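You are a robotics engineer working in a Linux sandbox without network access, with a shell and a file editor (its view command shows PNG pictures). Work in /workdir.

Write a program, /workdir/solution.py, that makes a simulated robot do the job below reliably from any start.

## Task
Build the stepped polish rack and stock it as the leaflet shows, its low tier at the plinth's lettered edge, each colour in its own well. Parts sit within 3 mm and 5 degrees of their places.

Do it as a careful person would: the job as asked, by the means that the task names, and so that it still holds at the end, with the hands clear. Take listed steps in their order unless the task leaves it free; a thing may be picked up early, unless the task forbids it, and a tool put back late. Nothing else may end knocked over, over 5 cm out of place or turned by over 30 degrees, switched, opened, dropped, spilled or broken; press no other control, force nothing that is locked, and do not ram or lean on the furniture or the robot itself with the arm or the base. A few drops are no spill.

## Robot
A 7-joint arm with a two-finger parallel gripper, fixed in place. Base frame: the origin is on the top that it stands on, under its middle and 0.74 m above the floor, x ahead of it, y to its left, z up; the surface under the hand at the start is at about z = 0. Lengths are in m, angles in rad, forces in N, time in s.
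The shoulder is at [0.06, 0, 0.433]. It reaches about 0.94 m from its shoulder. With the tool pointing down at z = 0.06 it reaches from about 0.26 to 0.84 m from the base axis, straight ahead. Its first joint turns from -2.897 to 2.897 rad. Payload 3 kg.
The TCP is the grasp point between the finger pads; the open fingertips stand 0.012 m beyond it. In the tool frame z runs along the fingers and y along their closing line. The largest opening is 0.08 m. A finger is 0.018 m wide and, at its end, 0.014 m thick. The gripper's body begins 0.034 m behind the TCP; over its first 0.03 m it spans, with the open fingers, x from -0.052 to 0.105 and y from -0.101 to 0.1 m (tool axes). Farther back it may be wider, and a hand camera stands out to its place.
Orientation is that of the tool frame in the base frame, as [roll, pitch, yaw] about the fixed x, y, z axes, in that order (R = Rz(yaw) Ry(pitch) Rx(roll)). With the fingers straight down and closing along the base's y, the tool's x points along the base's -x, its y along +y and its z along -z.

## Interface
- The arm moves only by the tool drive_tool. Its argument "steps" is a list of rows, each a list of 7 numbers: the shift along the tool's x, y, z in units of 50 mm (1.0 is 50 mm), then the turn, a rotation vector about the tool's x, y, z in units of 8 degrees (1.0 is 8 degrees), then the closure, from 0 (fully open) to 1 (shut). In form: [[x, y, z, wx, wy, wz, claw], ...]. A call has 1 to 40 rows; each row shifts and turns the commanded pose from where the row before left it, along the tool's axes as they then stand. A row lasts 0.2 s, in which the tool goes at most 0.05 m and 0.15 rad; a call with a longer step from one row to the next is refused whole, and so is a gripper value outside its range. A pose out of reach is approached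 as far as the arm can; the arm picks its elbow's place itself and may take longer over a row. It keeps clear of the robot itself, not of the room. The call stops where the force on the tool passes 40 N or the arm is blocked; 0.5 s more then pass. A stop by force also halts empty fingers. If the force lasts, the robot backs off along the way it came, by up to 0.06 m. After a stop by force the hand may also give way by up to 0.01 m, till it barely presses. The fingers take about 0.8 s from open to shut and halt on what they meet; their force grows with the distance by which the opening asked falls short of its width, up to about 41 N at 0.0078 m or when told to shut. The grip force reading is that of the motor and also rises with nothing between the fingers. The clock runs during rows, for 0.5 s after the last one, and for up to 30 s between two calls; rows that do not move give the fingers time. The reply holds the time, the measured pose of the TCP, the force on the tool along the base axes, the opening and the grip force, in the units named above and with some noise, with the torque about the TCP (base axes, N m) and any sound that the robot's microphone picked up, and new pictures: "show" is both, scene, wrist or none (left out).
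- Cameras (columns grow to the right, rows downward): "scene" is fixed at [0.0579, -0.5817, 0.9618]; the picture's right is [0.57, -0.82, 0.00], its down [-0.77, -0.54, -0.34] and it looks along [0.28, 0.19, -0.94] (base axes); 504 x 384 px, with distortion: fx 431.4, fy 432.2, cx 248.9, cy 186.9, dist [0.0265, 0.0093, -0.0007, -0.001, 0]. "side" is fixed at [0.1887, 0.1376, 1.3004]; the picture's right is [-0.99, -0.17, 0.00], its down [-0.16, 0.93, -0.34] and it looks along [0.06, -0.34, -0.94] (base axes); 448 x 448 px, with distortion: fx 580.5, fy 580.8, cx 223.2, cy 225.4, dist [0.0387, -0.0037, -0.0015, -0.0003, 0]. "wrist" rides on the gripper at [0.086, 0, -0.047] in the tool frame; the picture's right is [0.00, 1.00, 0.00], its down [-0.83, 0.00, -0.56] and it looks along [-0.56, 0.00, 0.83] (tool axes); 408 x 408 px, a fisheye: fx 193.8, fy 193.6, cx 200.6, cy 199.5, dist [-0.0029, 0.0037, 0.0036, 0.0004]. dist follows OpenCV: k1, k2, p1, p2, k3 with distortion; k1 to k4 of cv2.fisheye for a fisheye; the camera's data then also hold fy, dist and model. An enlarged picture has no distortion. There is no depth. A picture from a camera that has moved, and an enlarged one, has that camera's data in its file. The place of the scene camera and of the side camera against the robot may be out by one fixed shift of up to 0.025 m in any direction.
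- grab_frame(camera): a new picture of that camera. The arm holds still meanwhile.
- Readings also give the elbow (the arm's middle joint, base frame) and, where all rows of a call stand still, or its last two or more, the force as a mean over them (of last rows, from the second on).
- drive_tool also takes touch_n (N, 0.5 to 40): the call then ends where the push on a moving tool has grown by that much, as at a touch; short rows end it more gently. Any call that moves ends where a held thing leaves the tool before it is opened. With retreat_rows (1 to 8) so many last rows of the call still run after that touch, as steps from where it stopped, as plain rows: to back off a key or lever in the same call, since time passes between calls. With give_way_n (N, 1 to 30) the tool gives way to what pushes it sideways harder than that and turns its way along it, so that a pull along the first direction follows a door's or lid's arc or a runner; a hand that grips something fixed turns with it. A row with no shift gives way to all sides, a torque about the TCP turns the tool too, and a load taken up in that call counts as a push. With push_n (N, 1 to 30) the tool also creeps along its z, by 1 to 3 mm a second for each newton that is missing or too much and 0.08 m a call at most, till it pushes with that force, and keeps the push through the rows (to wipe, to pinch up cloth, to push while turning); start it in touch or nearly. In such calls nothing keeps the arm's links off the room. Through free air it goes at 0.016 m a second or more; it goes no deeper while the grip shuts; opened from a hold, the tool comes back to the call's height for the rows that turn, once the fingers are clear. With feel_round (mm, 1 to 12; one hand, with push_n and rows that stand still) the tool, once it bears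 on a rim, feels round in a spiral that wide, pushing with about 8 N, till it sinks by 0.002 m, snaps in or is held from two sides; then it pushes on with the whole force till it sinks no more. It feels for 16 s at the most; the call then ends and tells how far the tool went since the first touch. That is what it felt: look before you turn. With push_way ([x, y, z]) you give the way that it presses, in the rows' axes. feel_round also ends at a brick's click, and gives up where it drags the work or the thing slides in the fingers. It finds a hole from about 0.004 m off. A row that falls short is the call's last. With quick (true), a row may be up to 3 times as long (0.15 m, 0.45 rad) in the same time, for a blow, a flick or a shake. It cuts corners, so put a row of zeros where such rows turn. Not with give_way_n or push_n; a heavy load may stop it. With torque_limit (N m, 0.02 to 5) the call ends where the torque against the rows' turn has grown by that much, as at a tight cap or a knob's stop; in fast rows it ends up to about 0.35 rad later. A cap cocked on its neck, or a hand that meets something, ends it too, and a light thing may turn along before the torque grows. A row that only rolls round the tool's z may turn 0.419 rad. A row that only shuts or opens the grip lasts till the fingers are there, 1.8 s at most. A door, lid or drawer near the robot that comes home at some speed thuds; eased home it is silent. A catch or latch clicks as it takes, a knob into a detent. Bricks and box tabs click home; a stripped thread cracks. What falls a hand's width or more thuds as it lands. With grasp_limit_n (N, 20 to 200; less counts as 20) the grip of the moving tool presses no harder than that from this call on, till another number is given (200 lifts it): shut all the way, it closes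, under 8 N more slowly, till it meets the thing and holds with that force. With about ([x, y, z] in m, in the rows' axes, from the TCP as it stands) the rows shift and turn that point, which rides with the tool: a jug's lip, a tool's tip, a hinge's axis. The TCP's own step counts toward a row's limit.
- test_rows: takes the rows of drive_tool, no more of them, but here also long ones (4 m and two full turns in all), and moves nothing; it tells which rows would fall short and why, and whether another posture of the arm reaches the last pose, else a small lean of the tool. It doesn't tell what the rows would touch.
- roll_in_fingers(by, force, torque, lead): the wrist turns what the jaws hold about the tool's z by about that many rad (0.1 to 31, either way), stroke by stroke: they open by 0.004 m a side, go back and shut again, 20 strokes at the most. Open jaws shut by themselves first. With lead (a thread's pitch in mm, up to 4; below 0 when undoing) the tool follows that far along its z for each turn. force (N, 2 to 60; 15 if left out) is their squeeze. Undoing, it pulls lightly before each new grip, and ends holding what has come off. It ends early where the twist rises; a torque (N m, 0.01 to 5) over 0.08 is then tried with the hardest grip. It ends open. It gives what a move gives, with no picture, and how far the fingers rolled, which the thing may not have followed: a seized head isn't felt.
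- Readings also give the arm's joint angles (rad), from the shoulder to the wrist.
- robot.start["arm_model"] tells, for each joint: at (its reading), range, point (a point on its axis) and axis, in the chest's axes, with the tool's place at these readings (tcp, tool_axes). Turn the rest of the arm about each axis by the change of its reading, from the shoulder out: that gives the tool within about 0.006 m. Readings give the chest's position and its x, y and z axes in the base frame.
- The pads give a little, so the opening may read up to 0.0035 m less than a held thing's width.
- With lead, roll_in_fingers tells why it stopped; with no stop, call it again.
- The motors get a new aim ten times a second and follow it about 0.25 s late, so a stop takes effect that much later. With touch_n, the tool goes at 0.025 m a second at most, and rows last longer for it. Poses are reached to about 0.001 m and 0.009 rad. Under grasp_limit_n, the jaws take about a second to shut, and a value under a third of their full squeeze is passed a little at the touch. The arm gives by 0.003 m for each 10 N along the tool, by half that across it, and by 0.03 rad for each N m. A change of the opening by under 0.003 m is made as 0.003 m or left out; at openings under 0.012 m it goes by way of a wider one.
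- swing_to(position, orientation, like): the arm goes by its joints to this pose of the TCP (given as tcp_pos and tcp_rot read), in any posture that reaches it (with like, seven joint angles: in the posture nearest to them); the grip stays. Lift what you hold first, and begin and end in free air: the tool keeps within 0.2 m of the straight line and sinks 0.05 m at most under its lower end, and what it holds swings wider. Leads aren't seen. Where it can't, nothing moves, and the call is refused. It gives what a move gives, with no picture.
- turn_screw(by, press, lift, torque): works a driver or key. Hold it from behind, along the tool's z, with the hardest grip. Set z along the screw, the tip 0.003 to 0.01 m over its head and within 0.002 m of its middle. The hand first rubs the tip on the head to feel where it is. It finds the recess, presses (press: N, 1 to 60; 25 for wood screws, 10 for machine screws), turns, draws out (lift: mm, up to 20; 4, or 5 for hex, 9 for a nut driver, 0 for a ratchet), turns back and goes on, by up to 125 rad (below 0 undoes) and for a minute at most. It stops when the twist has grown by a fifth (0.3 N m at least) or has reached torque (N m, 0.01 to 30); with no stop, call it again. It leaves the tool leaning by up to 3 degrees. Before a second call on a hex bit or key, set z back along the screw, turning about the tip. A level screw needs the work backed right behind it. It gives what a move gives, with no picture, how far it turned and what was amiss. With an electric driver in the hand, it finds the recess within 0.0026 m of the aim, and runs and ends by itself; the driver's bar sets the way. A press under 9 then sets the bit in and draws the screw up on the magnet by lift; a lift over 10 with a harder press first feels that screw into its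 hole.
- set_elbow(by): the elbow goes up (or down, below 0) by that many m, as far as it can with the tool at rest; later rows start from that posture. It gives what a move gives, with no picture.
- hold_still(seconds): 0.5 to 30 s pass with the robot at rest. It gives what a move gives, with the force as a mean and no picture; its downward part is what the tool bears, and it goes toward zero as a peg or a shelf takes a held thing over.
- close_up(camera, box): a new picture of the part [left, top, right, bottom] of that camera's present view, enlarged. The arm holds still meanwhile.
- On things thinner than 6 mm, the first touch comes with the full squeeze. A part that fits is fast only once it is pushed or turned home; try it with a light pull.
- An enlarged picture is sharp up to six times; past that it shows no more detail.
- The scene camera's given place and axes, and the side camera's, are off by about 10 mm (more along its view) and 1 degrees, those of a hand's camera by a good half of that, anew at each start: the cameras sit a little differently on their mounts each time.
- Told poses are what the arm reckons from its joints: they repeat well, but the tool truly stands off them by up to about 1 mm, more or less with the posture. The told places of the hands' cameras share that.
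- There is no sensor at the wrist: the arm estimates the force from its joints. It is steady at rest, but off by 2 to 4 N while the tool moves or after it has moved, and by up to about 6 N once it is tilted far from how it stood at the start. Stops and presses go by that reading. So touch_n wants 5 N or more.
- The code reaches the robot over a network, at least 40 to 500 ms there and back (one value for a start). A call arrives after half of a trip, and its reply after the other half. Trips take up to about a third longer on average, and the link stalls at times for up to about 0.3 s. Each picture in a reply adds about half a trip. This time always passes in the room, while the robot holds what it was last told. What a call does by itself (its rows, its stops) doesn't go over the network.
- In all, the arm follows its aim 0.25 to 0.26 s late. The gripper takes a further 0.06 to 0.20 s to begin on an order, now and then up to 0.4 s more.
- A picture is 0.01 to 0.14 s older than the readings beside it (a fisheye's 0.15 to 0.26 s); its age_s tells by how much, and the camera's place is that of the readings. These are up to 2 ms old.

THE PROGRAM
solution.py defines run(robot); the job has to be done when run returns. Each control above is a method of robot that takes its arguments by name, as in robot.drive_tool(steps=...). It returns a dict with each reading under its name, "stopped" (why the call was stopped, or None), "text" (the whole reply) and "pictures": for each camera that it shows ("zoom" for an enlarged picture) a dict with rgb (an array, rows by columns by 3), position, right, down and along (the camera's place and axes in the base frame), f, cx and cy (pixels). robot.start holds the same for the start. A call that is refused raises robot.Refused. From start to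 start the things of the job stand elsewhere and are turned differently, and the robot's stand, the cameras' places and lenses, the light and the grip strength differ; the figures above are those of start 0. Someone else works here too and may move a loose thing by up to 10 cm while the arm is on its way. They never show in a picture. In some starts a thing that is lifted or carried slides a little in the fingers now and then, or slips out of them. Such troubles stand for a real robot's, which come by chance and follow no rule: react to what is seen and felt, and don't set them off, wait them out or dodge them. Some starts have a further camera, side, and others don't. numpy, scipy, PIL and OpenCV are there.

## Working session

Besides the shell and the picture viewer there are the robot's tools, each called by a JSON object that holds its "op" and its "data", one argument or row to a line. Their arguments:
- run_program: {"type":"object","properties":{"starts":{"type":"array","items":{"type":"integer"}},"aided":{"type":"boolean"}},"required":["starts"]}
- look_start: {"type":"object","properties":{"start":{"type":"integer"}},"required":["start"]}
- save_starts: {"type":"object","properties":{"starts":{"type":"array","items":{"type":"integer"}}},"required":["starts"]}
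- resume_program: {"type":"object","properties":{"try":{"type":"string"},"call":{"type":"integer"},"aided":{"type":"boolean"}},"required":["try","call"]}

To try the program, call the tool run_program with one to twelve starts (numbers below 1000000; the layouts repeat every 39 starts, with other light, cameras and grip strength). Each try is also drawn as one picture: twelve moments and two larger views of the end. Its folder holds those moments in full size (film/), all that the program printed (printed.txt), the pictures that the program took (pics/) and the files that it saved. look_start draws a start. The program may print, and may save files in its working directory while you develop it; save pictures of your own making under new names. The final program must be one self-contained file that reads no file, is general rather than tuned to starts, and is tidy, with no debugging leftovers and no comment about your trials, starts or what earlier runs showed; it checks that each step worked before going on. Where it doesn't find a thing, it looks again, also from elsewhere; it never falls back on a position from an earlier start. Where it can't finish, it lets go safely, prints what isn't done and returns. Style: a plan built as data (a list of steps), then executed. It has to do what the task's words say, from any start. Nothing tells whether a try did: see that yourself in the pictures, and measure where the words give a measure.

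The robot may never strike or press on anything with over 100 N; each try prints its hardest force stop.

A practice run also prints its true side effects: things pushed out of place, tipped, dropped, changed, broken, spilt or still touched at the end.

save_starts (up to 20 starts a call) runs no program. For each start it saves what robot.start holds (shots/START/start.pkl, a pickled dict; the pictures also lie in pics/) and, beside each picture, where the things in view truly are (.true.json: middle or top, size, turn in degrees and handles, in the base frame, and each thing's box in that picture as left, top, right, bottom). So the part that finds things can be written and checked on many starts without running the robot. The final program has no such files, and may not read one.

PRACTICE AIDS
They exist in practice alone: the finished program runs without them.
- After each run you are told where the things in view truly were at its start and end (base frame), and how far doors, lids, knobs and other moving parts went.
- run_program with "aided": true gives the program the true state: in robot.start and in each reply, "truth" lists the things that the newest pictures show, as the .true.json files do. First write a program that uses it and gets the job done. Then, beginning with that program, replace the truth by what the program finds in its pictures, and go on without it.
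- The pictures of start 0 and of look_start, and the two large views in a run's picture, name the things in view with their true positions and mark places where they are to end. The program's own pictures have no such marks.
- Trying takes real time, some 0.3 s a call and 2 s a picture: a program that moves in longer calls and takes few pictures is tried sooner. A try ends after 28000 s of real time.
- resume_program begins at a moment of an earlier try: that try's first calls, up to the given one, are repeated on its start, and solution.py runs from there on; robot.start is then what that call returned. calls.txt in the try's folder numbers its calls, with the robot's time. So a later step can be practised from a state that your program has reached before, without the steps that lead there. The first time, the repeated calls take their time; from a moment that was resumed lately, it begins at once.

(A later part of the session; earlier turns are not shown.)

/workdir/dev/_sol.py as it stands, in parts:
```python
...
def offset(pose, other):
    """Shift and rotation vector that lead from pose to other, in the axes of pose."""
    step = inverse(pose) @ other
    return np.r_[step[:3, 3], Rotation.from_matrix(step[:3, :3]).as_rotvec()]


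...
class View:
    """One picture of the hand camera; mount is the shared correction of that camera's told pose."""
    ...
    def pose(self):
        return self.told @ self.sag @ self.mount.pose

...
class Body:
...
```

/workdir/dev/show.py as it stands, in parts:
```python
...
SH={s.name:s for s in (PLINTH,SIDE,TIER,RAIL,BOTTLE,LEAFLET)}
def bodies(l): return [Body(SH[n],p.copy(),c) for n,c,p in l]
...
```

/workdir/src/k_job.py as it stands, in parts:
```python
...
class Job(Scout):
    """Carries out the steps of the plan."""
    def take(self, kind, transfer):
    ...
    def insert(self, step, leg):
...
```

```bash
cd /workdir; cat src/j_scout.py src/k_job.py; cat dev/build.py dev/wrap.py dev/devsol.py
```

```text
# ---------------------------------------------------------------- getting about and looking round

def lettering(plinth, sign, view):
    """How much more upright strokes show in the middle of one of the plinth's long faces than beside it."""
    xs, zs = np.arange(-0.04, 0.04, 0.2 * MM), np.arange(0.005, 0.0145, 0.5 * MM)
    points = carry(plinth.pose, np.stack(np.meshgrid(xs, [sign * PLINTH_Y], zs), -1)[0])
    face = np.log(view.colours(view.pixels(points)).mean(2) + 8)
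    strokes = (ndimage.gaussian_filter(face, (1.5, 2)) - ndimage.gaussian_filter(face, (10, 2))) ** 2
    seen = view.sees(points.reshape(-1, 3)).reshape(face.shape).all(1)
    middle, beside = seen & (np.abs(xs) < 0.012), seen & (np.abs(xs) > 0.022)
    return math.sqrt(strokes[middle].mean() / strokes[beside].mean()) if min(middle.sum(), beside.sum()) > 40 else None


class Scout:
    """Takes the hand and its camera about the work place, and keeps the bench's picture of it true."""

    def __init__(self, robot):
        self.arm, self.bench = Arm(robot), Bench()
        self.bench.ground.append(self.arm.pose[:3, 3])
        self.grasp = None

    def solids(self):
        loads = [(inverse(self.grasp.pose), self.bench.held.shape.solids)] if self.bench.held else []
        return hand(self.arm.opening, *loads)

    def travel(self, pose, joints):
        arm = self.arm
        here, stops, there = passage(self.bench.room(), self.solids(), arm.goal, arm.joints, pose, joints)
        arm.move(here)
        if not (all(arm.swing(stop) for stop in stops[:-1]) and arm.swing(stops[-1], there)):
            raise Trouble(f"the arm was held up ({arm.stopped})")
        arm.move(pose)

    def overlook(self, place, height=0.32):
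        """Takes the camera high over a place and looks down."""
        azimuth, radius = math.atan2(*(place - SHOULDER)[1::-1]), np.linalg.norm((place - SHOULDER)[:2])
        spot = SHOULDER * (1, 1, 0) + np.clip(radius, 0.33, 0.6) * heading(azimuth) + height * EZ
        pose = aim(spot, azimuth + math.pi, 20 * DEG)
        joints = self.bench.room().posture([pose], self.arm.joints)[1]
        if joints is None:
            raise Trouble("there is no posture for looking down there")
        self.travel(pose, joints)
        return self.arm.look()

    def survey(self):
        bench, views, visited = self.bench, [], []
        place = bench.ground[0]
        while place is not None:
            visited.append(place)
            views += self.overlook(place)
            bench.loose = [b for b in bench.loose if b.shape in (PLINTH, TIER)]
            bench.add_landmarks(views[-1])
            bench.calibrate(views, self.arm.mount, (12, 12, 8, 6, 4, 3, 2, 1.5, 1))
            bench.discover(views, np.mean(visited, 0), 0.7)
            bench.ground += [b.place for b in bench.bodies if b.shape in (PLINTH, TIER)]
            place = self.next_outlook(visited)
        return views

    def next_outlook(self, visited):
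        def remoteness(place):
            return min(np.linalg.norm((place - other)[:2]) for other in visited)

        places = [b.place for b in self.bench.bodies if b.shape is not LEAFLET]
        for group in ([PLINTH], [TIER, SIDE], [RAIL, BOTTLE]):
            known = [b.place for b in self.bench.bodies if b.shape in group]
            if known and remoteness(np.median(known, 0)) > 0.12 and len(visited) < 6:
                self.bench.ground.append(np.median(known, 0))
                return np.median(known, 0)
        if self.bench.missing():
            fan = [SHOULDER * (1, 1, 0) + radius * heading(azimuth * DEG) for radius in (0.33, 0.5) for azimuth in range(-105, 106, 15)]
            fan = [p for p in fan if remoteness(p) > 0.15 and min(np.linalg.norm((p - q)[:2]) for q in places + visited[:1]) < 0.2]
            return min(fan, key=remoteness, default=None) if len(visited) < 9 else None
        return None

    def find_front(self, views):
        """Turns the plinth's axes so that its lettered face is the front."""
        bench = self.bench
        plinth = bench.all_of(PLINTH)[0]
        marks = {}
        for sign in (-1, 1):
            face = carry(plinth.pose, (0, sign * PLINTH_Y, PLINTH_TOP / 2))
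            eyes = [(cost + abs(x) * 5, carry(plinth.pose, (x, sign * (PLINTH_Y + out), up))) for x in (0, -0.06, 0.06)
                    for cost, out, up in ((0, 0.09, 0.17), (0.3, 0.11, 0.22), (0.6, 0.06, 0.16), (1.2, 0.06, 0.21), (2, 0.04, 0.16))]
            spot = viewpoint(bench.room(), self.solids(), face, eyes, [b for b in bench.bodies if b is not plinth], self.arm.joints)
            if spot:
                self.travel(*spot)
                views += self.arm.look([face], 0.09)
                bench.calibrate(views, self.arm.mount, (6, 4, 3, 2, 1.5, 1, 0.7))
                marks[sign] = lettering(plinth, sign, views[-1])
        print("lettering", marks)
        votes = sum(sign * math.log(mark / 1.8) for sign, mark in marks.items() if mark)
        if votes > 0:
            plinth.pose = plinth.pose @ turn(EZ * math.pi)
        bench.loose = [b for b in bench.loose if b.shape in (PLINTH, TIER)]
        bench.discover(views, plinth.place, 0.7)
        bench.loose.remove(plinth)
        bench.built["plinth"] = plinth
        bench.ground += [point for b in bench.bodies if b.shape is not LEAFLET for point in carry(b.pose, b.shape.corners)]

    def search(self, sort):
        bench, views = self.bench, []
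        place = bench.last_seen.get(sort, bench.built["plinth"].place)
        across = unit(np.cross(EZ, place - SHOULDER))
        for step in (0, 0.12, -0.12):
            views += self.overlook(place + step * across)
        bench.discover(views, place, 0.3)
        if sort in bench.missing():
            raise SystemExit("lost")


# ---------------------------------------------------------------- the job

TOUCH = 7
ATTEMPTS = 7
PECKS = [(0, 0), (0, 0), (0.7, 0), (-0.7, 0), (0, 0.7), (0, -0.7)]


class Job(Scout):
    """Carries out the steps of the plan."""

    def take(self, kind, transfer):
        arm, bench, part, grasp = self.arm, self.bench, transfer.part, transfer.grasp
        part.pose = transfer.take.pose
        arm.set_fingers(grasp.opening)
        self.travel(along(transfer.take.way, part.pose @ grasp.pose)[-1], transfer.take.joints)
        views = arm.look(carry(part.pose, kind.marks), 0.08)
        if not bench.confirm(part, views):
            bench.lose(part)
            raise Trouble("the part is not where it was")
        route = along(transfer.take.way, part.pose @ grasp.pose)
        arm.move(backed_off(route[0]))
        arm.drive(route[0], stride=0.005, touch_n=TOUCH)
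        if gap(arm.pose, route[0])[0] > 0.003:
            bench.balks.append(route[0])
            raise Trouble("the fingers met something")
        arm.set_fingers(0)
        if not max(grasp.width - 0.006, 0.0007) < arm.opening < grasp.width + 0.003:
            bench.balks.append(route[0])
            arm.set_fingers(grasp.opening)
            raise Trouble("the fingers did not close on the part")
        bench.pick_up(part)
        self.grasp, arm.holding = replace(grasp), arm.opening
        arm.move(route[1], stride=0.006)
        arm.move(route[2])

    def measure_grip(self, kind, points=()):
        """Finds how the part sits in the fingers, however it has slid; gives the views, which also cover the points."""
        bench, part = self.bench, self.bench.held
        views = self.arm.look()
        tool = views[0].tool

        def fitted(pose, reaches):
            body = Body(part.shape, pose)
            fit([Freedom([body], tool, spread((2.5, 0.5, 2.5), (1.5, 2.5, 0.7)))], views, bench.bodies, reaches)
            return body

        tried = [(-0.002 * slide - 0.005 * abs(twist),
                  fitted(backed_off(tool, -slide * MM) @ turn(EY * twist * DEG) @ inverse(self.grasp.pose), (4, 2.5, 1.5)))
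                 for slide in range(0, 25, 6) for twist in (0, -4, 4, -8, 8)]
        pose = max(tried, key=lambda pair: pair[0] + pair[1].support)[1].pose
        views += self.arm.zoom(views[0], [*carry(pose, kind.marks), *points])
        body = fitted(pose, (2.5, 1.5, 1, 0.7))
        part.pose, part.support = body.pose, body.support
        self.grasp.pose = inverse(part.pose) @ tool
        return views

    def lower(self, goal, clearance):
        """Brings the tool over a goal and down till it touches; tells how far short of the goal it stays."""
        arm = self.arm
        over = shift(z=clearance) @ goal
        arm.move(shift(z=max(0, arm.goal[2, 3] - over[2, 3])) @ over, over, stride=0.008)
        arm.drive(shift(z=-0.007) @ goal, stride=0.003, touch_n=TOUCH)
        return arm.pose[2, 3] - goal[2, 3]

    def let_go(self):
        arm, bench = self.arm, self.bench
        bench.held.pose = arm.pose @ inverse(self.grasp.pose)
        bench.loose.append(bench.held)
        bench.held = None
        arm.set_fingers(self.grasp.opening)
        arm.move(backed_off(arm.goal), stride=0.01)

    def set_down(self, kind, leg):
        part = self.bench.held
        self.travel(along(leg.way, leg.pose @ self.grasp.pose)[-1], leg.joints)
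        self.measure_grip(kind)
        self.lower(leg.pose @ self.grasp.pose, 0.012)
        self.let_go()
        part.pose, part.astray, part.views = leg.pose, leg.pose[2, 2] < 0.9, ()

    def insert(self, step, leg):
        arm, bench, kind, part = self.arm, self.bench, step.kind, self.bench.held
        twin = inverse(bench.seat(step)) @ leg.pose
        self.travel(along(leg.way, leg.pose @ self.grasp.pose)[-1], leg.joints)
        for peck in PECKS:
            mouths = [carry(bench.built[host].pose, point) + kind.depth * EZ for host, point, _ in step.mates]
            views = self.measure_grip(kind, mouths)
            if not bench.measure_rack(views, step.hosts, [part]):
                raise SystemExit("the rack is not where it was")
            goal = bench.seat(step) @ shift(*np.array(peck) * MM) @ twin @ self.grasp.pose
            short = self.lower(goal, kind.depth + 0.005)
            print(f"   short {short * 1000:.1f}")
            if short < kind.depth / 2:
                break
            arm.move(shift(z=0.006) @ arm.goal, stride=0.004)
        else:
            raise SystemExit("the part does not go in")
        self.let_go()
        arm.move(shift(z=0.02) @ arm.goal)
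        views = arm.look(carry(part.pose, kind.marks)[:1], 0.08)
        bench.measure_rack(views, step.hosts)
        part.pose = bench.seat(step) @ twin
        fit([upright(part, 2, 2)], views, bench.bodies, (3, 2, 1.5, 1, 0.7))
        print("   stands at", np.round(offset(bench.seat(step) @ twin, part.pose) * 1000, 1), round(part.support, 2))
        bench.loose.remove(part)
        bench.built[step.name] = part
        part.pose = bench.seat(step)

    def resting_places(self, kind, part):
        """Poses in which a part can be set down, the better group first."""
        spots = [b.pose for b in self.bench.vacated if b.shape is TIER or b.shape is kind.shape is BOTTLE]
        upright_ones = [spot @ end for spot in spots for end in (spins(2) if kind is TIERS else spins(1))]
        on_end = [TIER.lowered(spot @ spin @ turn(EY * angle * DEG), spot[2, 3])
                  for spot in spots for spin in spins(4) for angle in (90, -90) if kind is TIERS and abs(part.pose[2, 0]) < 0.9]
        return [upright_ones, on_end] if kind in (TIERS, BOTTLES) else []

    def attempt(self, step):
        """Brings the step's part a stage further: into the rack, or to where it can be taken better."""
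        arm, bench, kind = self.arm, self.bench, step.kind
        if step.sort in bench.missing():
            self.search(step.sort)
        parts = [b for b in bench.loose if (b.shape, b.colour) == step.sort]
        parts = [b for b in parts if b.astray] or parts
        seat = bench.seat(step)
        direct = best_transfer(bench, kind, parts, [seat], ways_in(step, seat), arm.joints, rough=False)
        if direct is None or (direct.grasp.cost + direct.take.cost > 5 and direct.part not in self.moved):
            for places in self.resting_places(kind, parts[0]):
                relay = best_transfer(bench, kind, parts, places, [(0, [0 * EZ, 0.02 * EZ, 0.04 * EZ])], arm.joints, rough=True)
                if relay:
                    self.take(kind, relay)
                    self.set_down(kind, relay.put)
                    self.moved.append(relay.part)
                    return
        if direct is None:
            raise Trouble("there is no way to take the part")
        self.take(kind, direct)
        self.insert(step, direct.put)

    def recover(self):
        arm, bench = self.arm, self.bench
        if bench.held and arm.holding is None:
            bench.held.pose = arm.pose @ inverse(self.grasp.pose)
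            bench.lose(bench.held)
            bench.held = None
        arm.drive(backed_off(arm.goal, 0.04), stride=0.01)

    def perform(self, step):
        for _ in range(ATTEMPTS):
            try:
                self.attempt(step)
            except Trouble as trouble:
                print(f"{step.name}: {trouble}")
                self.recover()
            if step.name in self.bench.built:
                return

    moved = []


def run(robot):
    job = Job(robot)
    job.find_front(job.survey())
    for step in PLAN:
        job.perform(step)
import glob,sys
def source(upto='z'):
    return ''.join(open(f).read() for f in sorted(glob.glob('/workdir/src/*.py')) if f.split('/')[-1][0]<=upto)
def load(upto='z'):
    import types
    open('/workdir/dev/_sol.py','w').write(source(upto))
    import importlib,_sol
    return _sol
if __name__=='__main__':
    open('/workdir/solution.py','w').write(source())
"""dev only: logging around the built program"""
import sys,time,traceback,pickle,os; sys.path.insert(0,'/workdir/dev')
import builtins,numpy as np,cv2,re
def make(S,after=None):
    log=open('log.txt','w')
    def say(*a): print(*a,file=log,flush=True)
    np.set_printoptions(precision=2,suppress=True,linewidth=220)
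    S.print=say
    class R:
        def __init__(s,r): s._r=r; s.start=r.start; s.Refused=r.Refused; s.n=0; s.truth=None; s.clock=0
        def __getattr__(s,name):
            def call(**kw):
                s.n+=1; r=getattr(s._r,name)(**kw)
                if 'truth' in r: s.truth=r['truth']
                s.clock=r.get('clock',s.clock)
                for p in r.get('pictures',{}).values(): p['n']=s.n
                snd=re.findall(r'(?im)^.*(?:sound|heard|click|thud).*$',r.get('text',''))
                if r.get('stopped') or snd: say('   #%d %s t=%.0f F=%s w=%s %s %s'%(s.n,name,s.clock,r.get('force'),r.get('gripper_width'),(r.get('stopped') or '')[:150],snd))
                return r
            return call
    init=S.View.__init__
    def vinit(self,picture,*a): init(self,picture,*a); self.n=picture.get('n',0)
    S.View.__init__=vinit
    fit=S.fit; FITS=[]; cur={}
    def lfit(freedoms,views,scene=(),reaches=(4,2.5,1.5,1,0.7),mount=None):
        who=sys._getframe(1).f_code.co_name
        before=[(b.shape.name,b.colour,b.pose.copy()) for f in freedoms for b in f.bodies]
        fit(freedoms,views,scene,reaches,mount)
        if who in('settle','add_landmarks'): return
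        say('   fit %s #%d:'%(who,views[-1].n),' | '.join('%s %s %s'%(f.bodies[0].shape.name,np.round(f.moved*1000,1),' '.join('%.2f'%b.support for b in f.bodies)) for f in freedoms[:1 if mount else 9]),('mount %s'%(S.offset(np.eye(4),mount.pose)*1000)) if mount else '')
        FITS.append(dict(who=who,views=[(v.n,v.pose,v.tool,v.hand,v.mount.pose) for v in views],before=before,after=[(b.shape.name,b.colour,b.pose.copy()) for f in freedoms for b in f.bodies],scene=[(b.shape.name,b.colour,b.pose.copy()) for b in scene]))
        pickle.dump(FITS,open('fits.pkl','wb'))
    S.fit=lfit
    def around(cls,name,f):
        if not hasattr(cls,name): return
        g=getattr(cls,name)
        def h(self,*a,**k):
            f(self,*a,**k); return g(self,*a,**k)
        setattr(cls,name,h)
    def ontake(job,kind,tr):
        g=tr.grasp.pose; say('  take #%d t=%.0f'%(job.arm.robot.n,job.arm.robot.clock),tr.part.shape.name,tr.part.place*1000,'tool z',g[:3,2],'at',g[:3,3]*1000,'cost %.1f %.1f'%(tr.take.cost,tr.put.cost),tr.take.joints)
        b=job.bench; pickle.dump(dict(loose=[(x.shape.name,x.colour,x.pose) for x in b.loose],built={k:(x.shape.name,x.colour,x.pose) for k,x in b.built.items()},white=b.white,ground=b.ground,mount=job.arm.mount.pose,vacated=[(x.shape.name,x.colour,x.pose) for x in b.vacated],goal=job.arm.goal,claw=job.arm.claw),open('state_%04d.pkl'%job.arm.robot.n,'wb'))
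    around(S.Job,'take',ontake)
    def run(robot):
        t=time.time(); r=R(robot)
        try: (after or S.run)(r)
        except Exception: say(traceback.format_exc()); print('EXC',traceback.format_exc()[-200:])
        say('real %.0f s'%(time.time()-t))
    return run,say
def load():
    import build,types
    S=types.ModuleType('_sol'); sys.modules['_sol']=S
    src=build.source(); open('program.py','w').write(src); exec(compile(src,'program.py','exec'),S.__dict__); return S
import sys; sys.path.insert(0,'/workdir/dev')
import wrap
def run(robot):
    S=wrap.load(); wrap.make(S)[0](robot)
```

```bash
cd /workdir; cat dev/lab.py dev/show.py dev/t10.py dev/t11.py dev/t16.py dev/util.py dev/mont.py
```

```text
import sys; sys.path.insert(0,'/workdir/dev')
import build,os; build.load(os.environ.get('UPTO','z'))
from _sol import *; import _sol
from util import loadpic,glob,save,truth; from mont import mont
np.set_printoptions(precision=2,suppress=True,linewidth=200)
def views_of(run,mount,opening=.08):
    fs=[f for f in sorted(glob.glob(f'/workdir/runs/{run}/pics/*.png')) if '000_' not in f]
    return [View(loadpic(f),opening,mount) for f in fs]
def true_bodies(s):
    out=[]
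    for t in truth(s):
        sh={'rack plinth':PLINTH,'stepped side':SIDE,'rack tier':TIER,'guard rail':RAIL,'gel polish':BOTTLE}[t['name']]
        if t['tilt']>20: continue
        out.append(Body(sh,level(*t['centre'][:2],t['foot_top_z'][0],t['yaw']*DEG)))
    return out
def draw(v,bodies,scene,k=2):
    im=cv2.resize(v.rgb,None,fx=k,fy=k,interpolation=cv2.INTER_CUBIC)
    for b in bodies:
        e=trace(v,b,scene,1*MM)
        if e is None: continue
        for a,m,c,s in zip(e['at'],e['miss'],e['clear'],e['scale']):
            ok=c>0.15 and abs(m)<max(.0003,.5/s)
            cv2.circle(im,tuple(int(x) for x in ((a+.5)*k-.5)*16),14,(0,255,0) if ok else (255,0,255),-1,cv2.LINE_AA,4)
    return im[:,:,::-1]
"""show.py run callnumber[:which] ... : overlay of the last fit that ended with that call"""
from lab import *
import pickle
SH={s.name:s for s in (PLINTH,SIDE,TIER,RAIL,BOTTLE,LEAFLET)}
def bodies(l): return [Body(SH[n],p.copy(),c) for n,c,p in l]
_cache={}
def pics(run):
    """call number -> picture file"""
    if run not in _cache:
        fs=[f for f in sorted(glob.glob(f'/workdir/runs/{run}/pics/*.png'),key=lambda f:int(f.split('/')[-1].split('_')[0])) if not f.split('/')[-1].startswith('000_')]
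        calls=[l.split() for l in open(f'/workdir/runs/{run}/calls.txt')]
        ns=[int(c[0]) for c in calls if c[3] in('grab_frame','close_up')]
        ns=ns[len(ns)-len(fs):]; first=int(os.environ.get('FIRST',0))
        _cache[run]={n-first:f for n,f in zip(ns,fs)}
    return _cache[run]
def restore(run,F):
    V=[]
    for n,pose,tool,hnd,mp in F['views']:
        v=View(loadpic(pics(run)[n]),.08,Body(None,mp.copy())); v.sag=inverse(v.told)@pose@inverse(mp); v.hand=hnd; v.n=n; V.append(v)
    return V
def fits(run): return pickle.load(open(f'/workdir/runs/{run}/fits.pkl','rb'))
if __name__=='__main__':
    run=sys.argv[1]; ims=[]
    for a in sys.argv[3:]:
        if a[0]=='p':
            ims.append(cv2.resize(cv2.imread(pics(run)[int(a[1:])]),None,fx=2,fy=2,interpolation=cv2.INTER_CUBIC)); continue
        n,_,who=a.partition(':')
        F=[f for f in fits(run) if f['views'][-1][0]==int(n) and f['who'].startswith(who)][-1]
        B=bodies(F['after']); 
        for v in restore(run,F)[-4:]: ims.append(draw(v,B,bodies(F['scene'])))
    mont(ims,'/workdir/view/a.png',int(sys.argv[2]),min(1,1650/816/int(sys.argv[2])))
from lab import *
import time,pickle
cal=pickle.load(open('/workdir/dev/cal.pkl','rb'))
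for s in map(int,sys.argv[1:]):
    M=Body(None,np.eye(4)); V=[v for v in views_of(f'008_start{s}',M) if v.bend is not None]; T=true_bodies(s)
    B=Bench(); print('--',s,offset(np.eye(4),cal[s])*1000)
    for k in range(len(V)):
        t=time.time()
        B.loose=[b for b in B.loose if b.shape in (PLINTH,TIER)]
        B.add_landmarks(V[k]); B.calibrate(V[:k+1],M,(12,12,8,6,4,3,2,1.5,1))
        B.discover(V[:k+1],np.mean([b.place for b in B.bodies],0),.6)
        err=[min(np.linalg.norm(b.place-q.place) for q in T if q.shape is b.shape)*1000 for b in B.bodies if b.shape is not LEAFLET]
        print(k,'%.1fs'%(time.time()-t),offset(cal[s],M.pose)*1000,'missing',[c or sh.name for sh,c in B.missing()],'err',np.round(err).astype(int))
from lab import *
import time
def bench_for(s):
    B=Bench(); T=true_bodies(s); pl=[b for b in T if b.shape is PLINTH][0]
    B.built['plinth']=pl; B.loose=[b for b in T if b is not pl]
    cols=iter("red orange yellow green teal blue purple pink black".split())
    for b in B.loose:
        if b.shape is BOTTLE: b.colour=next(cols)
    rot=s in (10,21,28,30)
    r=[b for b in T if b.shape is RAIL]; far=max(r,key=lambda b:b.place[0])
    B.loose.append(Body(LEAFLET,(level(.49,.21,.004,-45*DEG) if rot else level(.505,far.place[1]+.08,.004,-90*DEG))@LEAFLET.rests[0]))
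    B.ground+=[p for b in T for p in carry(b.pose,b.shape.corners)]
    return B
class Fake(Job):
    def __init__(j,B,verbose):
        j.bench=B; j.out=[]; j.verbose=verbose; j.moved=[]; j.grasp=None
        class A: pass
        j.arm=A(); j.arm.joints=np.array([-.3,-.3,0,2.68,0,.76,0]); j.arm.goal=forward(j.arm.joints)[0][0]; j.arm.opening=.08; j.arm.holding=None
    def go(j,pose,joints):
        room,so=j.bench.room(),j.solids(); r=passage(room,so,j.arm.goal,j.arm.joints,pose,joints)
        first=follow(j.arm.joints,between(j.arm.goal,r[0]))[-1]; st=[first]+r[1]; c=room.gap_along(np.vstack([swept(a,b) for a,b in zip(st,st[1:])]),so)
        j.arm.goal,j.arm.joints=pose,joints
        return '%d%s'%(c*1000,'p'*(len(r[1])-1)),c
    def take(j,kind,tr):
        j.arm.opening=tr.grasp.opening; j.c1=j.go(along(tr.take.way,tr.take.pose@tr.grasp.pose)[-1],tr.take.joints); j.tr=tr
        j.bench.pick_up(tr.part); j.grasp=tr.grasp; j.arm.opening=tr.grasp.width
    def put(j,leg,name):
        tr=j.tr; g=tr.grasp; c2=j.go(along(leg.way,leg.pose@g.pose)[-1],leg.joints)
        hg=[j.bench.room().hand_gap(hand(g.opening),l.pose@g.pose)*1000 for l in (tr.take,tr.put)]
        if j.verbose or tr.cost>5 or min(hg)<2 or min(j.c1[1],c2[1])<.010 or name[0]=='R':
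            j.out.append('%s:%.1f+%.1f+%.1f/w%d,%d°/%d,%d/%s,%s'%(name,g.cost,tr.take.cost,tr.put.cost,g.width*1000,round(math.degrees(math.acos(min(1,-g.pose[2,2])))),*hg,j.c1[0],c2[0]))
        p=j.bench.held; j.bench.held=None; p.pose=leg.pose; return p
    def set_down(j,kind,leg): p=j.put(leg,'R'); j.bench.loose.append(p); p.astray=leg.pose[2,2]<.9
    def insert(j,step,leg): j.bench.built[step.name]=j.put(leg,step.name[:3] if step.kind is not RAILS else 'r'+step.name[12])
def simulate(s,verbose=False,B=None,steps=PLAN):
    B=B or bench_for(s); t0=time.time(); j=Fake(B,verbose); j.search=lambda sort:None
    for step in steps:
        parts=[b for b in B.loose if (b.shape,b.colour)==step.sort]
        if not parts: continue
        try:
            for _ in range(4):
                j.attempt(step)
                if step.name in B.built: break
            else: raise Trouble
        except Trouble:
            j.out.append(step.name+':FAIL'); p=B.held or parts[0]; B.held=None; p.pose=B.seat(step); B.loose=[b for b in B.loose if b is not p]; B.built[step.name]=p
    print(s,'%.0fs'%(time.time()-t0),' '.join(j.out),flush=True)
if __name__=='__main__':
    for s in map(int,sys.argv[1:]): simulate(s,verbose=len(sys.argv)<3)
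from t11 import *
def why(room,joints,solids=None):
    poses,balls=forward(joints); c,r=balls[...,:3],balls[...,3]
    overhead=np.maximum(HEADROOM-c[...,2],(room.eaves[1]-c[...,:2]@room.eaves[0].T).min(2))-r
    around=(room.bounds-c[...,:2]@COMPASS.T).min(2)-r
    th=np.array([room.things.gap_to_balls(balls[:,k:k+1])[0] for k in range(balls.shape[1])])
    print('q',joints,'tcp',poses[0][:3,3],'all %.0f'%(room.arm_gaps(joints)[0]*1e3),'over %.0f(%d) around %.0f(%d) things %.0f(%d)'%(overhead.min()*1e3,overhead.argmin(),around.min()*1e3,around.argmin(),th.min()*1e3,th.argmin()), 'hand %.0f'%(room.hand_gap(solids,poses[0])*1e3) if solids else '')
if __name__=='__main__':
    B=bench_for(0); room=B.room()
    for q in ([-.3,-.3,0,2.25,0,1.19,0],[-.3,-.3,0,2.5,0,.94,0],[-.3,-.5,0,2.6,0,1.04,0],[-.3,-.2,0,2.55,0,.79,0],[-.3,-.35,0,2.65,0,.84,0]): why(room,np.array(q))
    for s in (1,6,10):
        B=bench_for(s); print(s,[ (b.shape.name,np.round(b.place[:2]*1000),round(yaw_of(b.pose)/DEG)) for b in B.bodies if b.shape in(PLINTH,LEAFLET,TIER)])
import numpy as np, cv2, json, pickle, glob, os
np.set_printoptions(precision=4,suppress=True,linewidth=200)
def loadpic(path):
    d=json.load(open(path[:-4]+'.json'))
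    d={k:(np.array(v,float) if isinstance(v,list) else v) for k,v in d.items()}
    d['rgb']=cv2.imread(path)[:,:,::-1].copy()
    return d
def start(s): return pickle.load(open(f'/workdir/shots/{s}/start.pkl','rb'))
def truth(s):
    T={}
    for f in glob.glob(f'/workdir/shots/{s%39}/pics/*.true.json'):
        for t in json.load(open(f))['things']: T[(t['name'],tuple(t['centre']))]=t
    return [T[k] for k in sorted(T)]
def proj(p,X):
    X=np.atleast_2d(X).astype(float)
    R=np.array([p['right'],p['down'],p['along']]); c=(X-p['position'])@R.T
    fy=p.get('fy',p['f']); m=p.get('model')
    if m=='fisheye':
        r=np.hypot(c[:,0],c[:,1])+1e-12; t=np.arctan2(r,c[:,2]); k=p['dist']
        td=t*(1+k[0]*t**2+k[1]*t**4+k[2]*t**6+k[3]*t**8); x,y=c[:,0]/r*td,c[:,1]/r*td
    else:
        x,y=c[:,0]/c[:,2],c[:,1]/c[:,2]
        if m=='radial':
            k=p['dist']; r2=x*x+y*y; g=1+k[0]*r2+k[1]*r2**2+k[4]*r2**3
            x,y=x*g+2*k[2]*x*y+k[3]*(r2+2*x*x),y*g+k[2]*(r2+2*y*y)+2*k[3]*x*y
    return np.c_[p['f']*x+p['cx'],fy*y+p['cy']]
def ray(p,uv):
    uv=np.atleast_2d(uv).astype(float)
    fy=p.get('fy',p['f']); m=p.get('model')
    x=(uv[:,0]-p['cx'])/p['f']; y=(uv[:,1]-p['cy'])/fy
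    if m=='fisheye':
        td=np.hypot(x,y)+1e-12; t=td.copy(); k=p['dist']
        for _ in range(8): t=td/(1+k[0]*t**2+k[1]*t**4+k[2]*t**6+k[3]*t**8)
        c=np.c_[x/td*np.sin(t),y/td*np.sin(t),np.cos(t)]
    else:
        if m=='radial':
            q=cv2.undistortPoints(np.c_[x,y][:,None],np.eye(3),np.array(p['dist']))[:,0]; x,y=q[:,0],q[:,1]
        c=np.c_[x,y,np.ones_like(x)]; c/=np.linalg.norm(c,axis=1)[:,None]
    return c@np.array([p['right'],p['down'],p['along']])
def onz(p,uv,z):
    d=ray(p,uv); return p['position']+d*((z-p['position'][2])/d[:,2])[:,None]
def ortho(p,x0,x1,y0,y1,z,res):
    xs=np.arange(x1,x0,-res); ys=np.arange(y1,y0,-res)
    X,Y=np.meshgrid(xs,ys,indexing='ij')
    uv=proj(p,np.c_[X.ravel(),Y.ravel(),np.full(X.size,z)]).astype(np.float32)
    return cv2.remap(p['rgb'],uv[:,0].reshape(X.shape),uv[:,1].reshape(X.shape),cv2.INTER_CUBIC)
def grid(im,x0,x1,y0,y1,res,step):
    im=im.copy()
    for x in np.arange(np.ceil(x0/step)*step,x1,step):
        r=int(round((x1-x)/res)); cv2.line(im,(0,r),(im.shape[1],r),(255,255,0),1); cv2.putText(im,f'{x:.2f}',(0,r-2),0,0.4,(255,0,255))
    for y in np.arange(np.ceil(y0/step)*step,y1,step):
        c=int(round((y1-y)/res)); cv2.line(im,(c,0),(c,im.shape[0]),(255,255,0),1); cv2.putText(im,f'{y:.2f}',(c+2,10),0,0.4,(255,0,255))
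    return im
def save(path,rgb): cv2.imwrite(path,rgb[:,:,::-1])
import sys,cv2,numpy as np
def mont(files,out,cols,scale=1):
    ims=[cv2.imread(f) if isinstance(f,str) else f for f in files]
    h=max(i.shape[0] for i in ims); w=max(i.shape[1] for i in ims)
    rows=(len(ims)+cols-1)//cols
    M=np.zeros((rows*h,cols*w,3),np.uint8)
    for k,i in enumerate(ims):
        M[k//cols*h:k//cols*h+i.shape[0],k%cols*w:k%cols*w+i.shape[1]]=i
    if scale!=1: M=cv2.resize(M,None,fx=scale,fy=scale,interpolation=cv2.INTER_CUBIC if scale>1 else cv2.INTER_AREA)
    cv2.imwrite(out,M)
if __name__=='__main__':
    mont(sys.argv[4:],sys.argv[1],int(sys.argv[2]),float(sys.argv[3]))
```

View /workdir/start0/pics/000_scene.png

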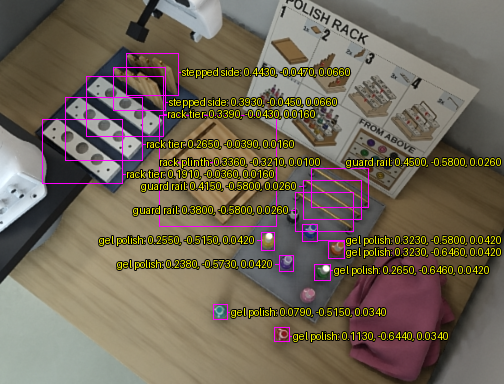

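```bash
cd /workdir/dev; sed -i 's/first=follow(j.arm.joints,between(j.arm.goal,r\[0\]))\[-1\]/first=[q for p,q in rises(room,so,j.arm.goal,j.arm.joints) if gap(p,r[0])[0]<1e-6][0]/' t11.py; (timeout 560 python3 t11.py 0 1 6 8 10 > /tmp/a.txt 2>&1 & timeout 560 python3 t11.py 24 27 28 35 13 > /tmp/b.txt 2>&1; wait); cat /tmp/a.txt /tmp/b.txt
```

```text
0 13s R:4.1+4.5+0.8/w67,8°/1,30/17,14
1 21s 
6 40s rl:1.3+0.8+6.4/w4,5°/6,1/14,9pp rm:0.0+1.0+1.2/w4,5°/5,11/9p,14pp
8 22s R:4.4+3.1+0.5/w67,20°/7,10/18p,29 ora:0.0+0.3+1.3/w15,0°/22,6/28,4p
10 26s low:4.1+0.3+3.0/w67,8°/33,10/38,13p rl:0.0+1.0+3.8/w4,5°/4,1/29,9p
Traceback (most recent call last):
  File "/workdir/dev/t11.py", line 1, in <module>
    from lab import *
  File "/workdir/dev/lab.py", line 5, in <module>
    np.set_printoptions(precision=2,suppress=True,linewidth=200)
    ^^
NameError: name 'np' is not defined
```

```bash
cd /workdir/dev; cat > build.py <<'EOF'
import glob,sys,types
def source(upto='z'):
    return ''.join(open(f).read() for f in sorted(glob.glob('/workdir/src/*.py')) if f.split('/')[-1][0]<=upto)
def load(upto='z'):
    import os,linecache
    src=source(upto); name='/tmp/_sol_%d.py'%os.getpid(); open(name,'w').write(src)
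    S=types.ModuleType('_sol'); sys.modules['_sol']=S; exec(compile(src,name,'exec'),S.__dict__); return S
if __name__=='__main__':
    open('/workdir/solution.py','w').write(source())
EOF
rm -f _sol.py; export OMP_NUM_THREADS=1 OPENBLAS_NUM_THREADS=1; (timeout 560 python3 t11.py 24 27 28 35 13 2 3 4 5 7 9 11 12 14 15 16 17 > /tmp/a.txt 2>&1 & timeout 560 python3 t11.py 18 19 20 21 22 23 25 26 29 30 31 32 33 34 36 37 38 > /tmp/b.txt 2>&1; wait); cat /tmp/a.txt /tmp/b.txt
```

```text
24 35s rl:0.0+1.0+4.7/w4,5°/5,1/24,9p rm:0.0+0.6+1.3/w4,5°/7,11/9p,8pp
27 29s R:4.7+1.0+0.9/w67,25°/16,5/31,17p red:0.0+0.2+2.2/w15,0°/28,9/26,4p ora:0.1+0.4+2.1/w15,10°/32,5/5p,43
28 19s rl:0.0+1.0+3.7/w4,5°/4,1/28,32pp
35 25s 
13 13s R:4.1+4.4+0.6/w67,8°/2,26/12p,12p
2 14s R:4.7+2.3+1.0/w67,25°/16,5/7p,7
3 15s R:4.4+2.7+0.5/w67,20°/13,10/34,20
4 14s R:4.1+1.2+0.9/w67,8°/14,27/34,32
5 15s R:4.1+1.1+0.7/w67,8°/14,30/25,25
7 13s R:4.1+1.4+0.7/w67,8°/9,30/30,14
9 16s R:4.1+1.4+0.6/w67,8°/11,27/13p,19p
11 23s R:4.7+1.6+1.0/w67,25°/16,4/31,31
12 14s R:4.1+1.1+0.4/w67,8°/14,27/32,23
14 18s R:4.1+1.7+0.4/w67,8°/13,27/17,17
15 13s R:4.1+1.3+0.7/w67,8°/14,30/28,19
16 14s R:4.1+1.2+0.4/w67,8°/11,27/33p,25
17 18s R:4.4+3.0+0.5/w67,20°/5,10/17pp,1
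18 13s R:4.1+3.3+0.4/w67,8°/2,27/11,9p
19 15s R:4.1+1.3+0.7/w67,8°/14,30/25p,25
20 20s lef:0.0+0.9+2.3/w10,0°/5,35/37,7 rig:0.0+0.5+0.4/w10,0°/50,35/5,26 R:4.7+0.7+0.2/w67,25°/16,9/27,31
21 17s rig:0.0+1.3+3.6/w10,0°/50,1/19,13
22 14s R:4.1+1.3+0.7/w67,8°/14,30/13p,19
23 21s low:0.4+2.0+0.3/w47,0°/3,17/5,27 R:4.7+2.4+1.1/w67,25°/11,5/13,30
25 14s R:4.1+1.2+0.4/w67,8°/14,27/33p,27
26 15s R:4.1+1.4+0.9/w67,8°/14,27/29,31
29 15s R:4.7+0.9+0.9/w67,25°/16,5/27,17
30 15s top:1.1+2.1+2.8/w47,12°/3,22/37,22
31 14s R:4.1+2.4+0.6/w67,8°/4,27/21,17p
32 14s R:4.1+1.5+0.6/w67,8°/7,27/23,20p
33 16s R:4.1+3.3+0.6/w67,8°/2,27/14,17p
34 15s R:4.1+1.3+0.7/w67,8°/13,30/23p,20
36 15s R:4.1+1.8+0.8/w67,8°/7,27/35,33
37 15s R:4.4+2.4+0.5/w67,20°/11,10/33,18
38 13s R:4.7+3.1+0.9/w67,25°/16,5/8p,8
```

```bash
cd /workdir/dev; cat > wrap.py <<'EOF'
"""dev only: logging around the built program"""
import sys,time,traceback,pickle,os; sys.path.insert(0,'/workdir/dev')
import builtins,numpy as np,cv2,re
def pack(b): return (b.shape.name,b.colour,b.pose.copy())
def make(S,after=None):
    log=open('log.txt','w')
    def say(*a): print(*a,file=log,flush=True)
    np.set_printoptions(precision=2,suppress=True,linewidth=220)
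    def both(*a): say('PRINT',*a); print(*a)
    S.print=both; S.say=say
    class R:
        def __init__(s,r): s._r=r; s.start=r.start; s.Refused=r.Refused; s.n=0; s.truth=None; s.clock=0; s.last=r.start
        def __getattr__(s,name):
            def call(**kw):
                s.n+=1
                try: r=getattr(s._r,name)(**kw)
                except s.Refused as e: say('   #%d %s REFUSED %s'%(s.n,name,str(e)[:200])); raise
                if 'truth' in r: s.truth=r['truth']
                s.clock=r.get('clock',s.clock)
                if 'tcp_pos' in r: s.last=r
                for p in r.get('pictures',{}).values(): p['n']=s.n
                snd=re.findall(r'(?im)^.*(?:sound|heard|click|thud).*$',r.get('text',''))
                if r.get('stopped') or snd: say('   #%d %s t=%.0f F=%s w=%s %s %s'%(s.n,name,s.clock,r.get('force'),r.get('gripper_width'),(r.get('stopped') or '')[:110],snd))
                return r
            return call
    init=S.View.__init__
    def vinit(self,picture,*a,**k): init(self,picture,*a,**k); self.n=picture.get('n',0)
    S.View.__init__=vinit
    fit=S.fit; FITS=[]
    def lfit(freedoms,views,scene=(),reaches=(4,2.5,1.5,1,0.7),mount=None):
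        who=sys._getframe(1).f_code.co_name
        before=[pack(b) for f in freedoms for b in f.bodies]
        fit(freedoms,views,scene,reaches,mount)
        if who in('settle','add_landmarks') or (who=='fitted' and reaches[-1]>1): return
        say('   fit %s #%d:'%(who,views[-1].n),' | '.join('%s %s %s'%(f.bodies[0].shape.name,np.round(f.moved*1000,1),' '.join('%.2f'%b.support for b in f.bodies)) for f in freedoms[:1 if mount else 9]),('mount %s'%(S.offset(np.eye(4),mount.pose)*1000)) if mount else '')
        FITS.append(dict(who=who,views=[(v.n,v.pose,v.tool,v.screens,v.mount.pose) for v in views],before=before,after=[pack(b) for f in freedoms for b in f.bodies],scene=[pack(b) for b in scene]))
    S.fit=lfit
    def around(cls,name,f,post=None):
        if not hasattr(cls,name): return
        g=getattr(cls,name)
        def h(self,*a,**k):
            f and f(self,*a,**k); r=g(self,*a,**k); post and post(self,r,*a,**k); return r
        setattr(cls,name,h)
    def ontake(job,kind,tr):
        g=tr.grasp.pose; say('  take #%d t=%.0f'%(job.arm.robot.n,job.arm.robot.clock),tr.part.shape.name,tr.part.colour,tr.part.place*1000,'w %.0f'%(tr.grasp.width*1000),'tool z',g[:3,2],'at',g[:3,3]*1000,'cost %.1f %.1f'%(tr.take.cost,tr.put.cost),tr.take.joints)
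    def onattempt(job,step):
        b=job.bench; say('STEP',step.name,'#%d t=%.0f'%(job.arm.robot.n,job.arm.robot.clock))
        pickle.dump(dict(loose=[pack(x)+(x.astray,) for x in b.loose],built={k:pack(x) for k,x in b.built.items()},white=b.white,ground=b.ground,mount=job.arm.mount.pose,vacated=[pack(x) for x in b.vacated],fixtures=[pack(x) for x in b.fixtures],goal=job.arm.goal,claw=job.arm.claw,last_seen={(k[0].name,k[1]):v for k,v in b.last_seen.items()}),open('state_%04d.pkl'%job.arm.robot.n,'wb'))
    def aftergrip(job,r,*a,**k):
        first=getattr(job,'_g0',None)
        say('   grip slid',S.offset(first,job.grasp.pose)*1000,'w %.1f'%(job.arm.opening*1000),'sup %.2f'%job.bench.held.support)
    def ontook(job,r,kind,tr): job._g0=tr.grasp.pose.copy(); say('   took w %.1f F %s'%(job.arm.opening*1000,job.arm.robot.last.get('gripper_force')))
    around(S.Job,'take',ontake,ontook); around(S.Job,'attempt',onattempt); around(S.Job,'measure_grip',None,aftergrip)
    around(S.Job,'lower',None,lambda job,r,*a,**k:say('   lowered: short %.1f'%(r*1000),job.arm.robot.last.get('force')))
    def run(robot):
        t=time.time(); r=R(robot)
        try: (after or S.run)(r)
        except BaseException: say(traceback.format_exc()); print('EXC',traceback.format_exc()[-200:])
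        pickle.dump(FITS,open('fits.pkl','wb'))
        say('real %.0f s, clock %.0f, calls %d'%(time.time()-t,r.clock,r.n))
    return run,say
def load():
    import build,types
    S=types.ModuleType('_sol'); sys.modules['_sol']=S
    src=build.source(); open('program.py','w').write(src); exec(compile(src,'program.py','exec'),S.__dict__); return S
def restore(S,robot,path):
    """a Job in the state saved at the beginning of an attempt"""
    d=pickle.load(open(path,'rb')); SH={s.name:s for s in (S.PLINTH,S.SIDE,S.TIER,S.RAIL,S.BOTTLE,S.LEAFLET,S.HOLDER)}
    B=lambda t:S.Body(SH[t[0]],t[2],t[1],astray=len(t)>3 and t[3])
    job=S.Job(robot); b=job.bench
    b.loose=[B(t) for t in d['loose']]; b.built={k:B(t) for k,t in d['built'].items()}; b.vacated=[B(t) for t in d['vacated']]; b.fixtures=[B(t) for t in d['fixtures']]
    b.white,b.ground=d['white'],d['ground']; b.last_seen={(SH[k[0]],k[1]):v for k,v in d['last_seen'].items()}
    job.arm.mount.pose,job.arm.goal,job.arm.claw=d['mount'],d['goal'],d['claw']
    return job
EOF
sed -i 's/v.hand=hnd/v.screens=hnd/' show.py; cd ..; sed -i 's/print(f"   short.*$/pass/; s/print("   stands at"/say("   stands at"/' src/k_job.py; sed -i 's/print("lettering"/say("lettering"/' src/j_scout.py; cp dev/devsol.py solution.py; cd dev; timeout 500 python3 t10.py 9 10 12 2>&1 | cut -c1-220
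```

```text
-- 9 [ 1.98 -3.04 -9.48 -0.69 -4.26 -1.19]
0 10.2s [-1.09  3.84  1.   -1.13 -3.66  0.2 ] missing ['rail', 'red', 'orange', 'pink'] err [ 5  4  5  5  4  4  5 41 58 30  6 46]
1 10.9s [-0.3   0.8  -0.13  0.46 -2.59  1.63] missing ['rail', 'red', 'orange', 'pink'] err [ 1  1  3  2  1  1  3 42 54 33  3 45]
2 13.9s [-0.53 -0.79 -0.8  -0.37 -0.41  2.13] missing ['rail'] err [  2   2   3   2   1   2   3   3   2  36  52   3   3 136  65]
3 15.7s [ 0.5   0.53 -0.7   2.4   1.87 -2.6 ] missing [] err [  1   2   3   2   2   2   7   3   5   0   1   1   1  52   1   1 121  60]
-- 10 [ 6.97 -0.36 -3.33 15.27 -7.33  4.15]
0 9.7s [-7.19  1.07 -0.42 -4.02  3.94 -4.62] missing ['tier', 'side'] err [ 6  5  5  2 11 12  7 11  9 10  7 52 74]
1 10.8s [-1.18  1.25  0.07  2.56 -0.29  3.08] missing [] err [ 1  2  2  2  1  1  1  1  5  8  9  2  8  2  1  9 50 78]
2 13.2s [-0.01  1.03 -0.33  1.44  0.1  -0.02] missing [] err [ 0  2  2  2  1  1  2  3  2  1  1  1  2  1  1  2 50 79]
3 15.7s [ 0.16  1.12 -0.28  1.7   0.32 -0.83] missing [] err [ 0  1  1  1  1  1  3  6  5  1  2  1  2  1  1  2 50 79]
-- 12 [ -3.41  -1.88  12.47 -11.46  -1.29   1.96]
0 9.7s [ 2.89 -0.93  0.94  1.18 -3.92 -1.91] missing ['rail', 'red', 'orange', 'yellow', 'green', 'teal', 'blue', 'purple', 'pink'] err [  2   3   2   2   3   3 387 493]
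1 10.8s [ 2.05 -0.42  0.15 -1.   -1.14 -3.84] missing ['rail', 'red', 'orange', 'green', 'pink', 'black'] err [ 2  3  2  2  2  3  3 36 35 10]
2 14.0s [-0.05 -1.37 -0.63 -0.26  0.88 -2.11] missing ['rail', 'orange', 'green', 'black'] err [  2   3   2   2   2   3  10   0   1   1  37 111]
3 16.9s [ 0.34 -0.34 -0.87  2.02  1.63 -2.72] missing [] err [  2   3   3   2   2   3   3   2   8   1   1   1   0   1   2   8 109  77]
```

{"op": "run_program", "data": {
  "starts": [0]
}}

```text
start 0: the program ran to its end; ended at 439 s after 292 calls; force stops 0; side effects: pr rail1 is still touched; picture: runs/011_start0/film.png
truly, at the start (base frame, m): rack plinth middle [0.336, -0.321, 0.01], turned 80.0 degrees; stepped side middle [0.393, -0.045, 0.066], turned 178.0 degrees; stepped side middle [0.443, -0.047, 0.066], turned 178.0 degrees; rack tier middle [0.191, -0.036, 0.016], turned -92.0 degrees; guard rail middle [0.38, -0.58, 0.026], turned -90.0 degrees; gel polish middle [0.113, -0.644, 0.034], turned -50.0 degrees; gel polish middle [0.323, -0.646, 0.042], turned -90.0 degrees; gel polish middle [0.255, -0.515, 0.042], turned 93.0 degrees; rack tier middle [0.265, -0.039, 0.016], turned -92.0 degrees; guard rail middle [0.415, -0.58, 0.026], turned -90.0 degrees; gel polish middle [0.265, -0.646, 0.042], turned -90.0 degrees; gel polish middle [0.079, -0.515, 0.034], turned -29.0 degrees; gel polish middle [0.323, -0.58, 0.042], turned -90.0 degrees; rack tier middle [0.339, -0.043, 0.016], turned -92.0 degrees; guard rail middle [0.45, -0.58, 0.026], turned -90.0 degrees; gel polish middle [0.238, -0.573, 0.042], turned 47.0 degrees
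truly, at the end (base frame, m): rack plinth middle [0.336, -0.321, 0.01], turned 80.0 degrees; stepped side middle [0.321, -0.404, 0.065], turned 80.0 degrees; stepped side middle [0.351, -0.237, 0.065], turned 80.0 degrees; rack tier middle [0.286, -0.312, 0.119], turned 80.0 degrees; guard rail middle [0.401, -0.33, 0.08], turned -101.0 degrees; gel polish middle [0.113, -0.644, 0.034], turned -50.0 degrees; gel polish middle [0.322, -0.646, 0.042], turned -90.0 degrees; gel polish middle [0.254, -0.515, 0.042], turned 93.0 degrees; rack tier middle [0.336, -0.321, 0.084], turned 80.0 degrees; guard rail middle [0.414, -0.58, 0.026], turned -90.0 degrees; gel polish middle [0.264, -0.646, 0.042], turned -90.0 degrees; gel polish middle [0.079, -0.515, 0.034], turned -29.0 degrees; gel polish middle [0.322, -0.58, 0.042], turned -90.0 degrees; rack tier middle [0.385, -0.328, 0.049], turned 80.0 degrees; guard rail middle [0.45, -0.58, 0.026], turned -90.0 degrees; gel polish middle [0.237, -0.573, 0.042], turned 47.0 degrees
left side: the part slipped out of the fingers
top tier: the arm refused to swing (it found no way there; nothing moved)
top tier: the arm refused to swing (it found no way there; nothing moved)
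EXC tempt
    self.insert(step, direct.put)
    ~~~~~~~~~~~^^^^^^^^^^^^^^^^^^
  File "program.py", line 1626, in insert
    raise SystemExit("the part does not go in")
SystemExit: the part does not go in
```

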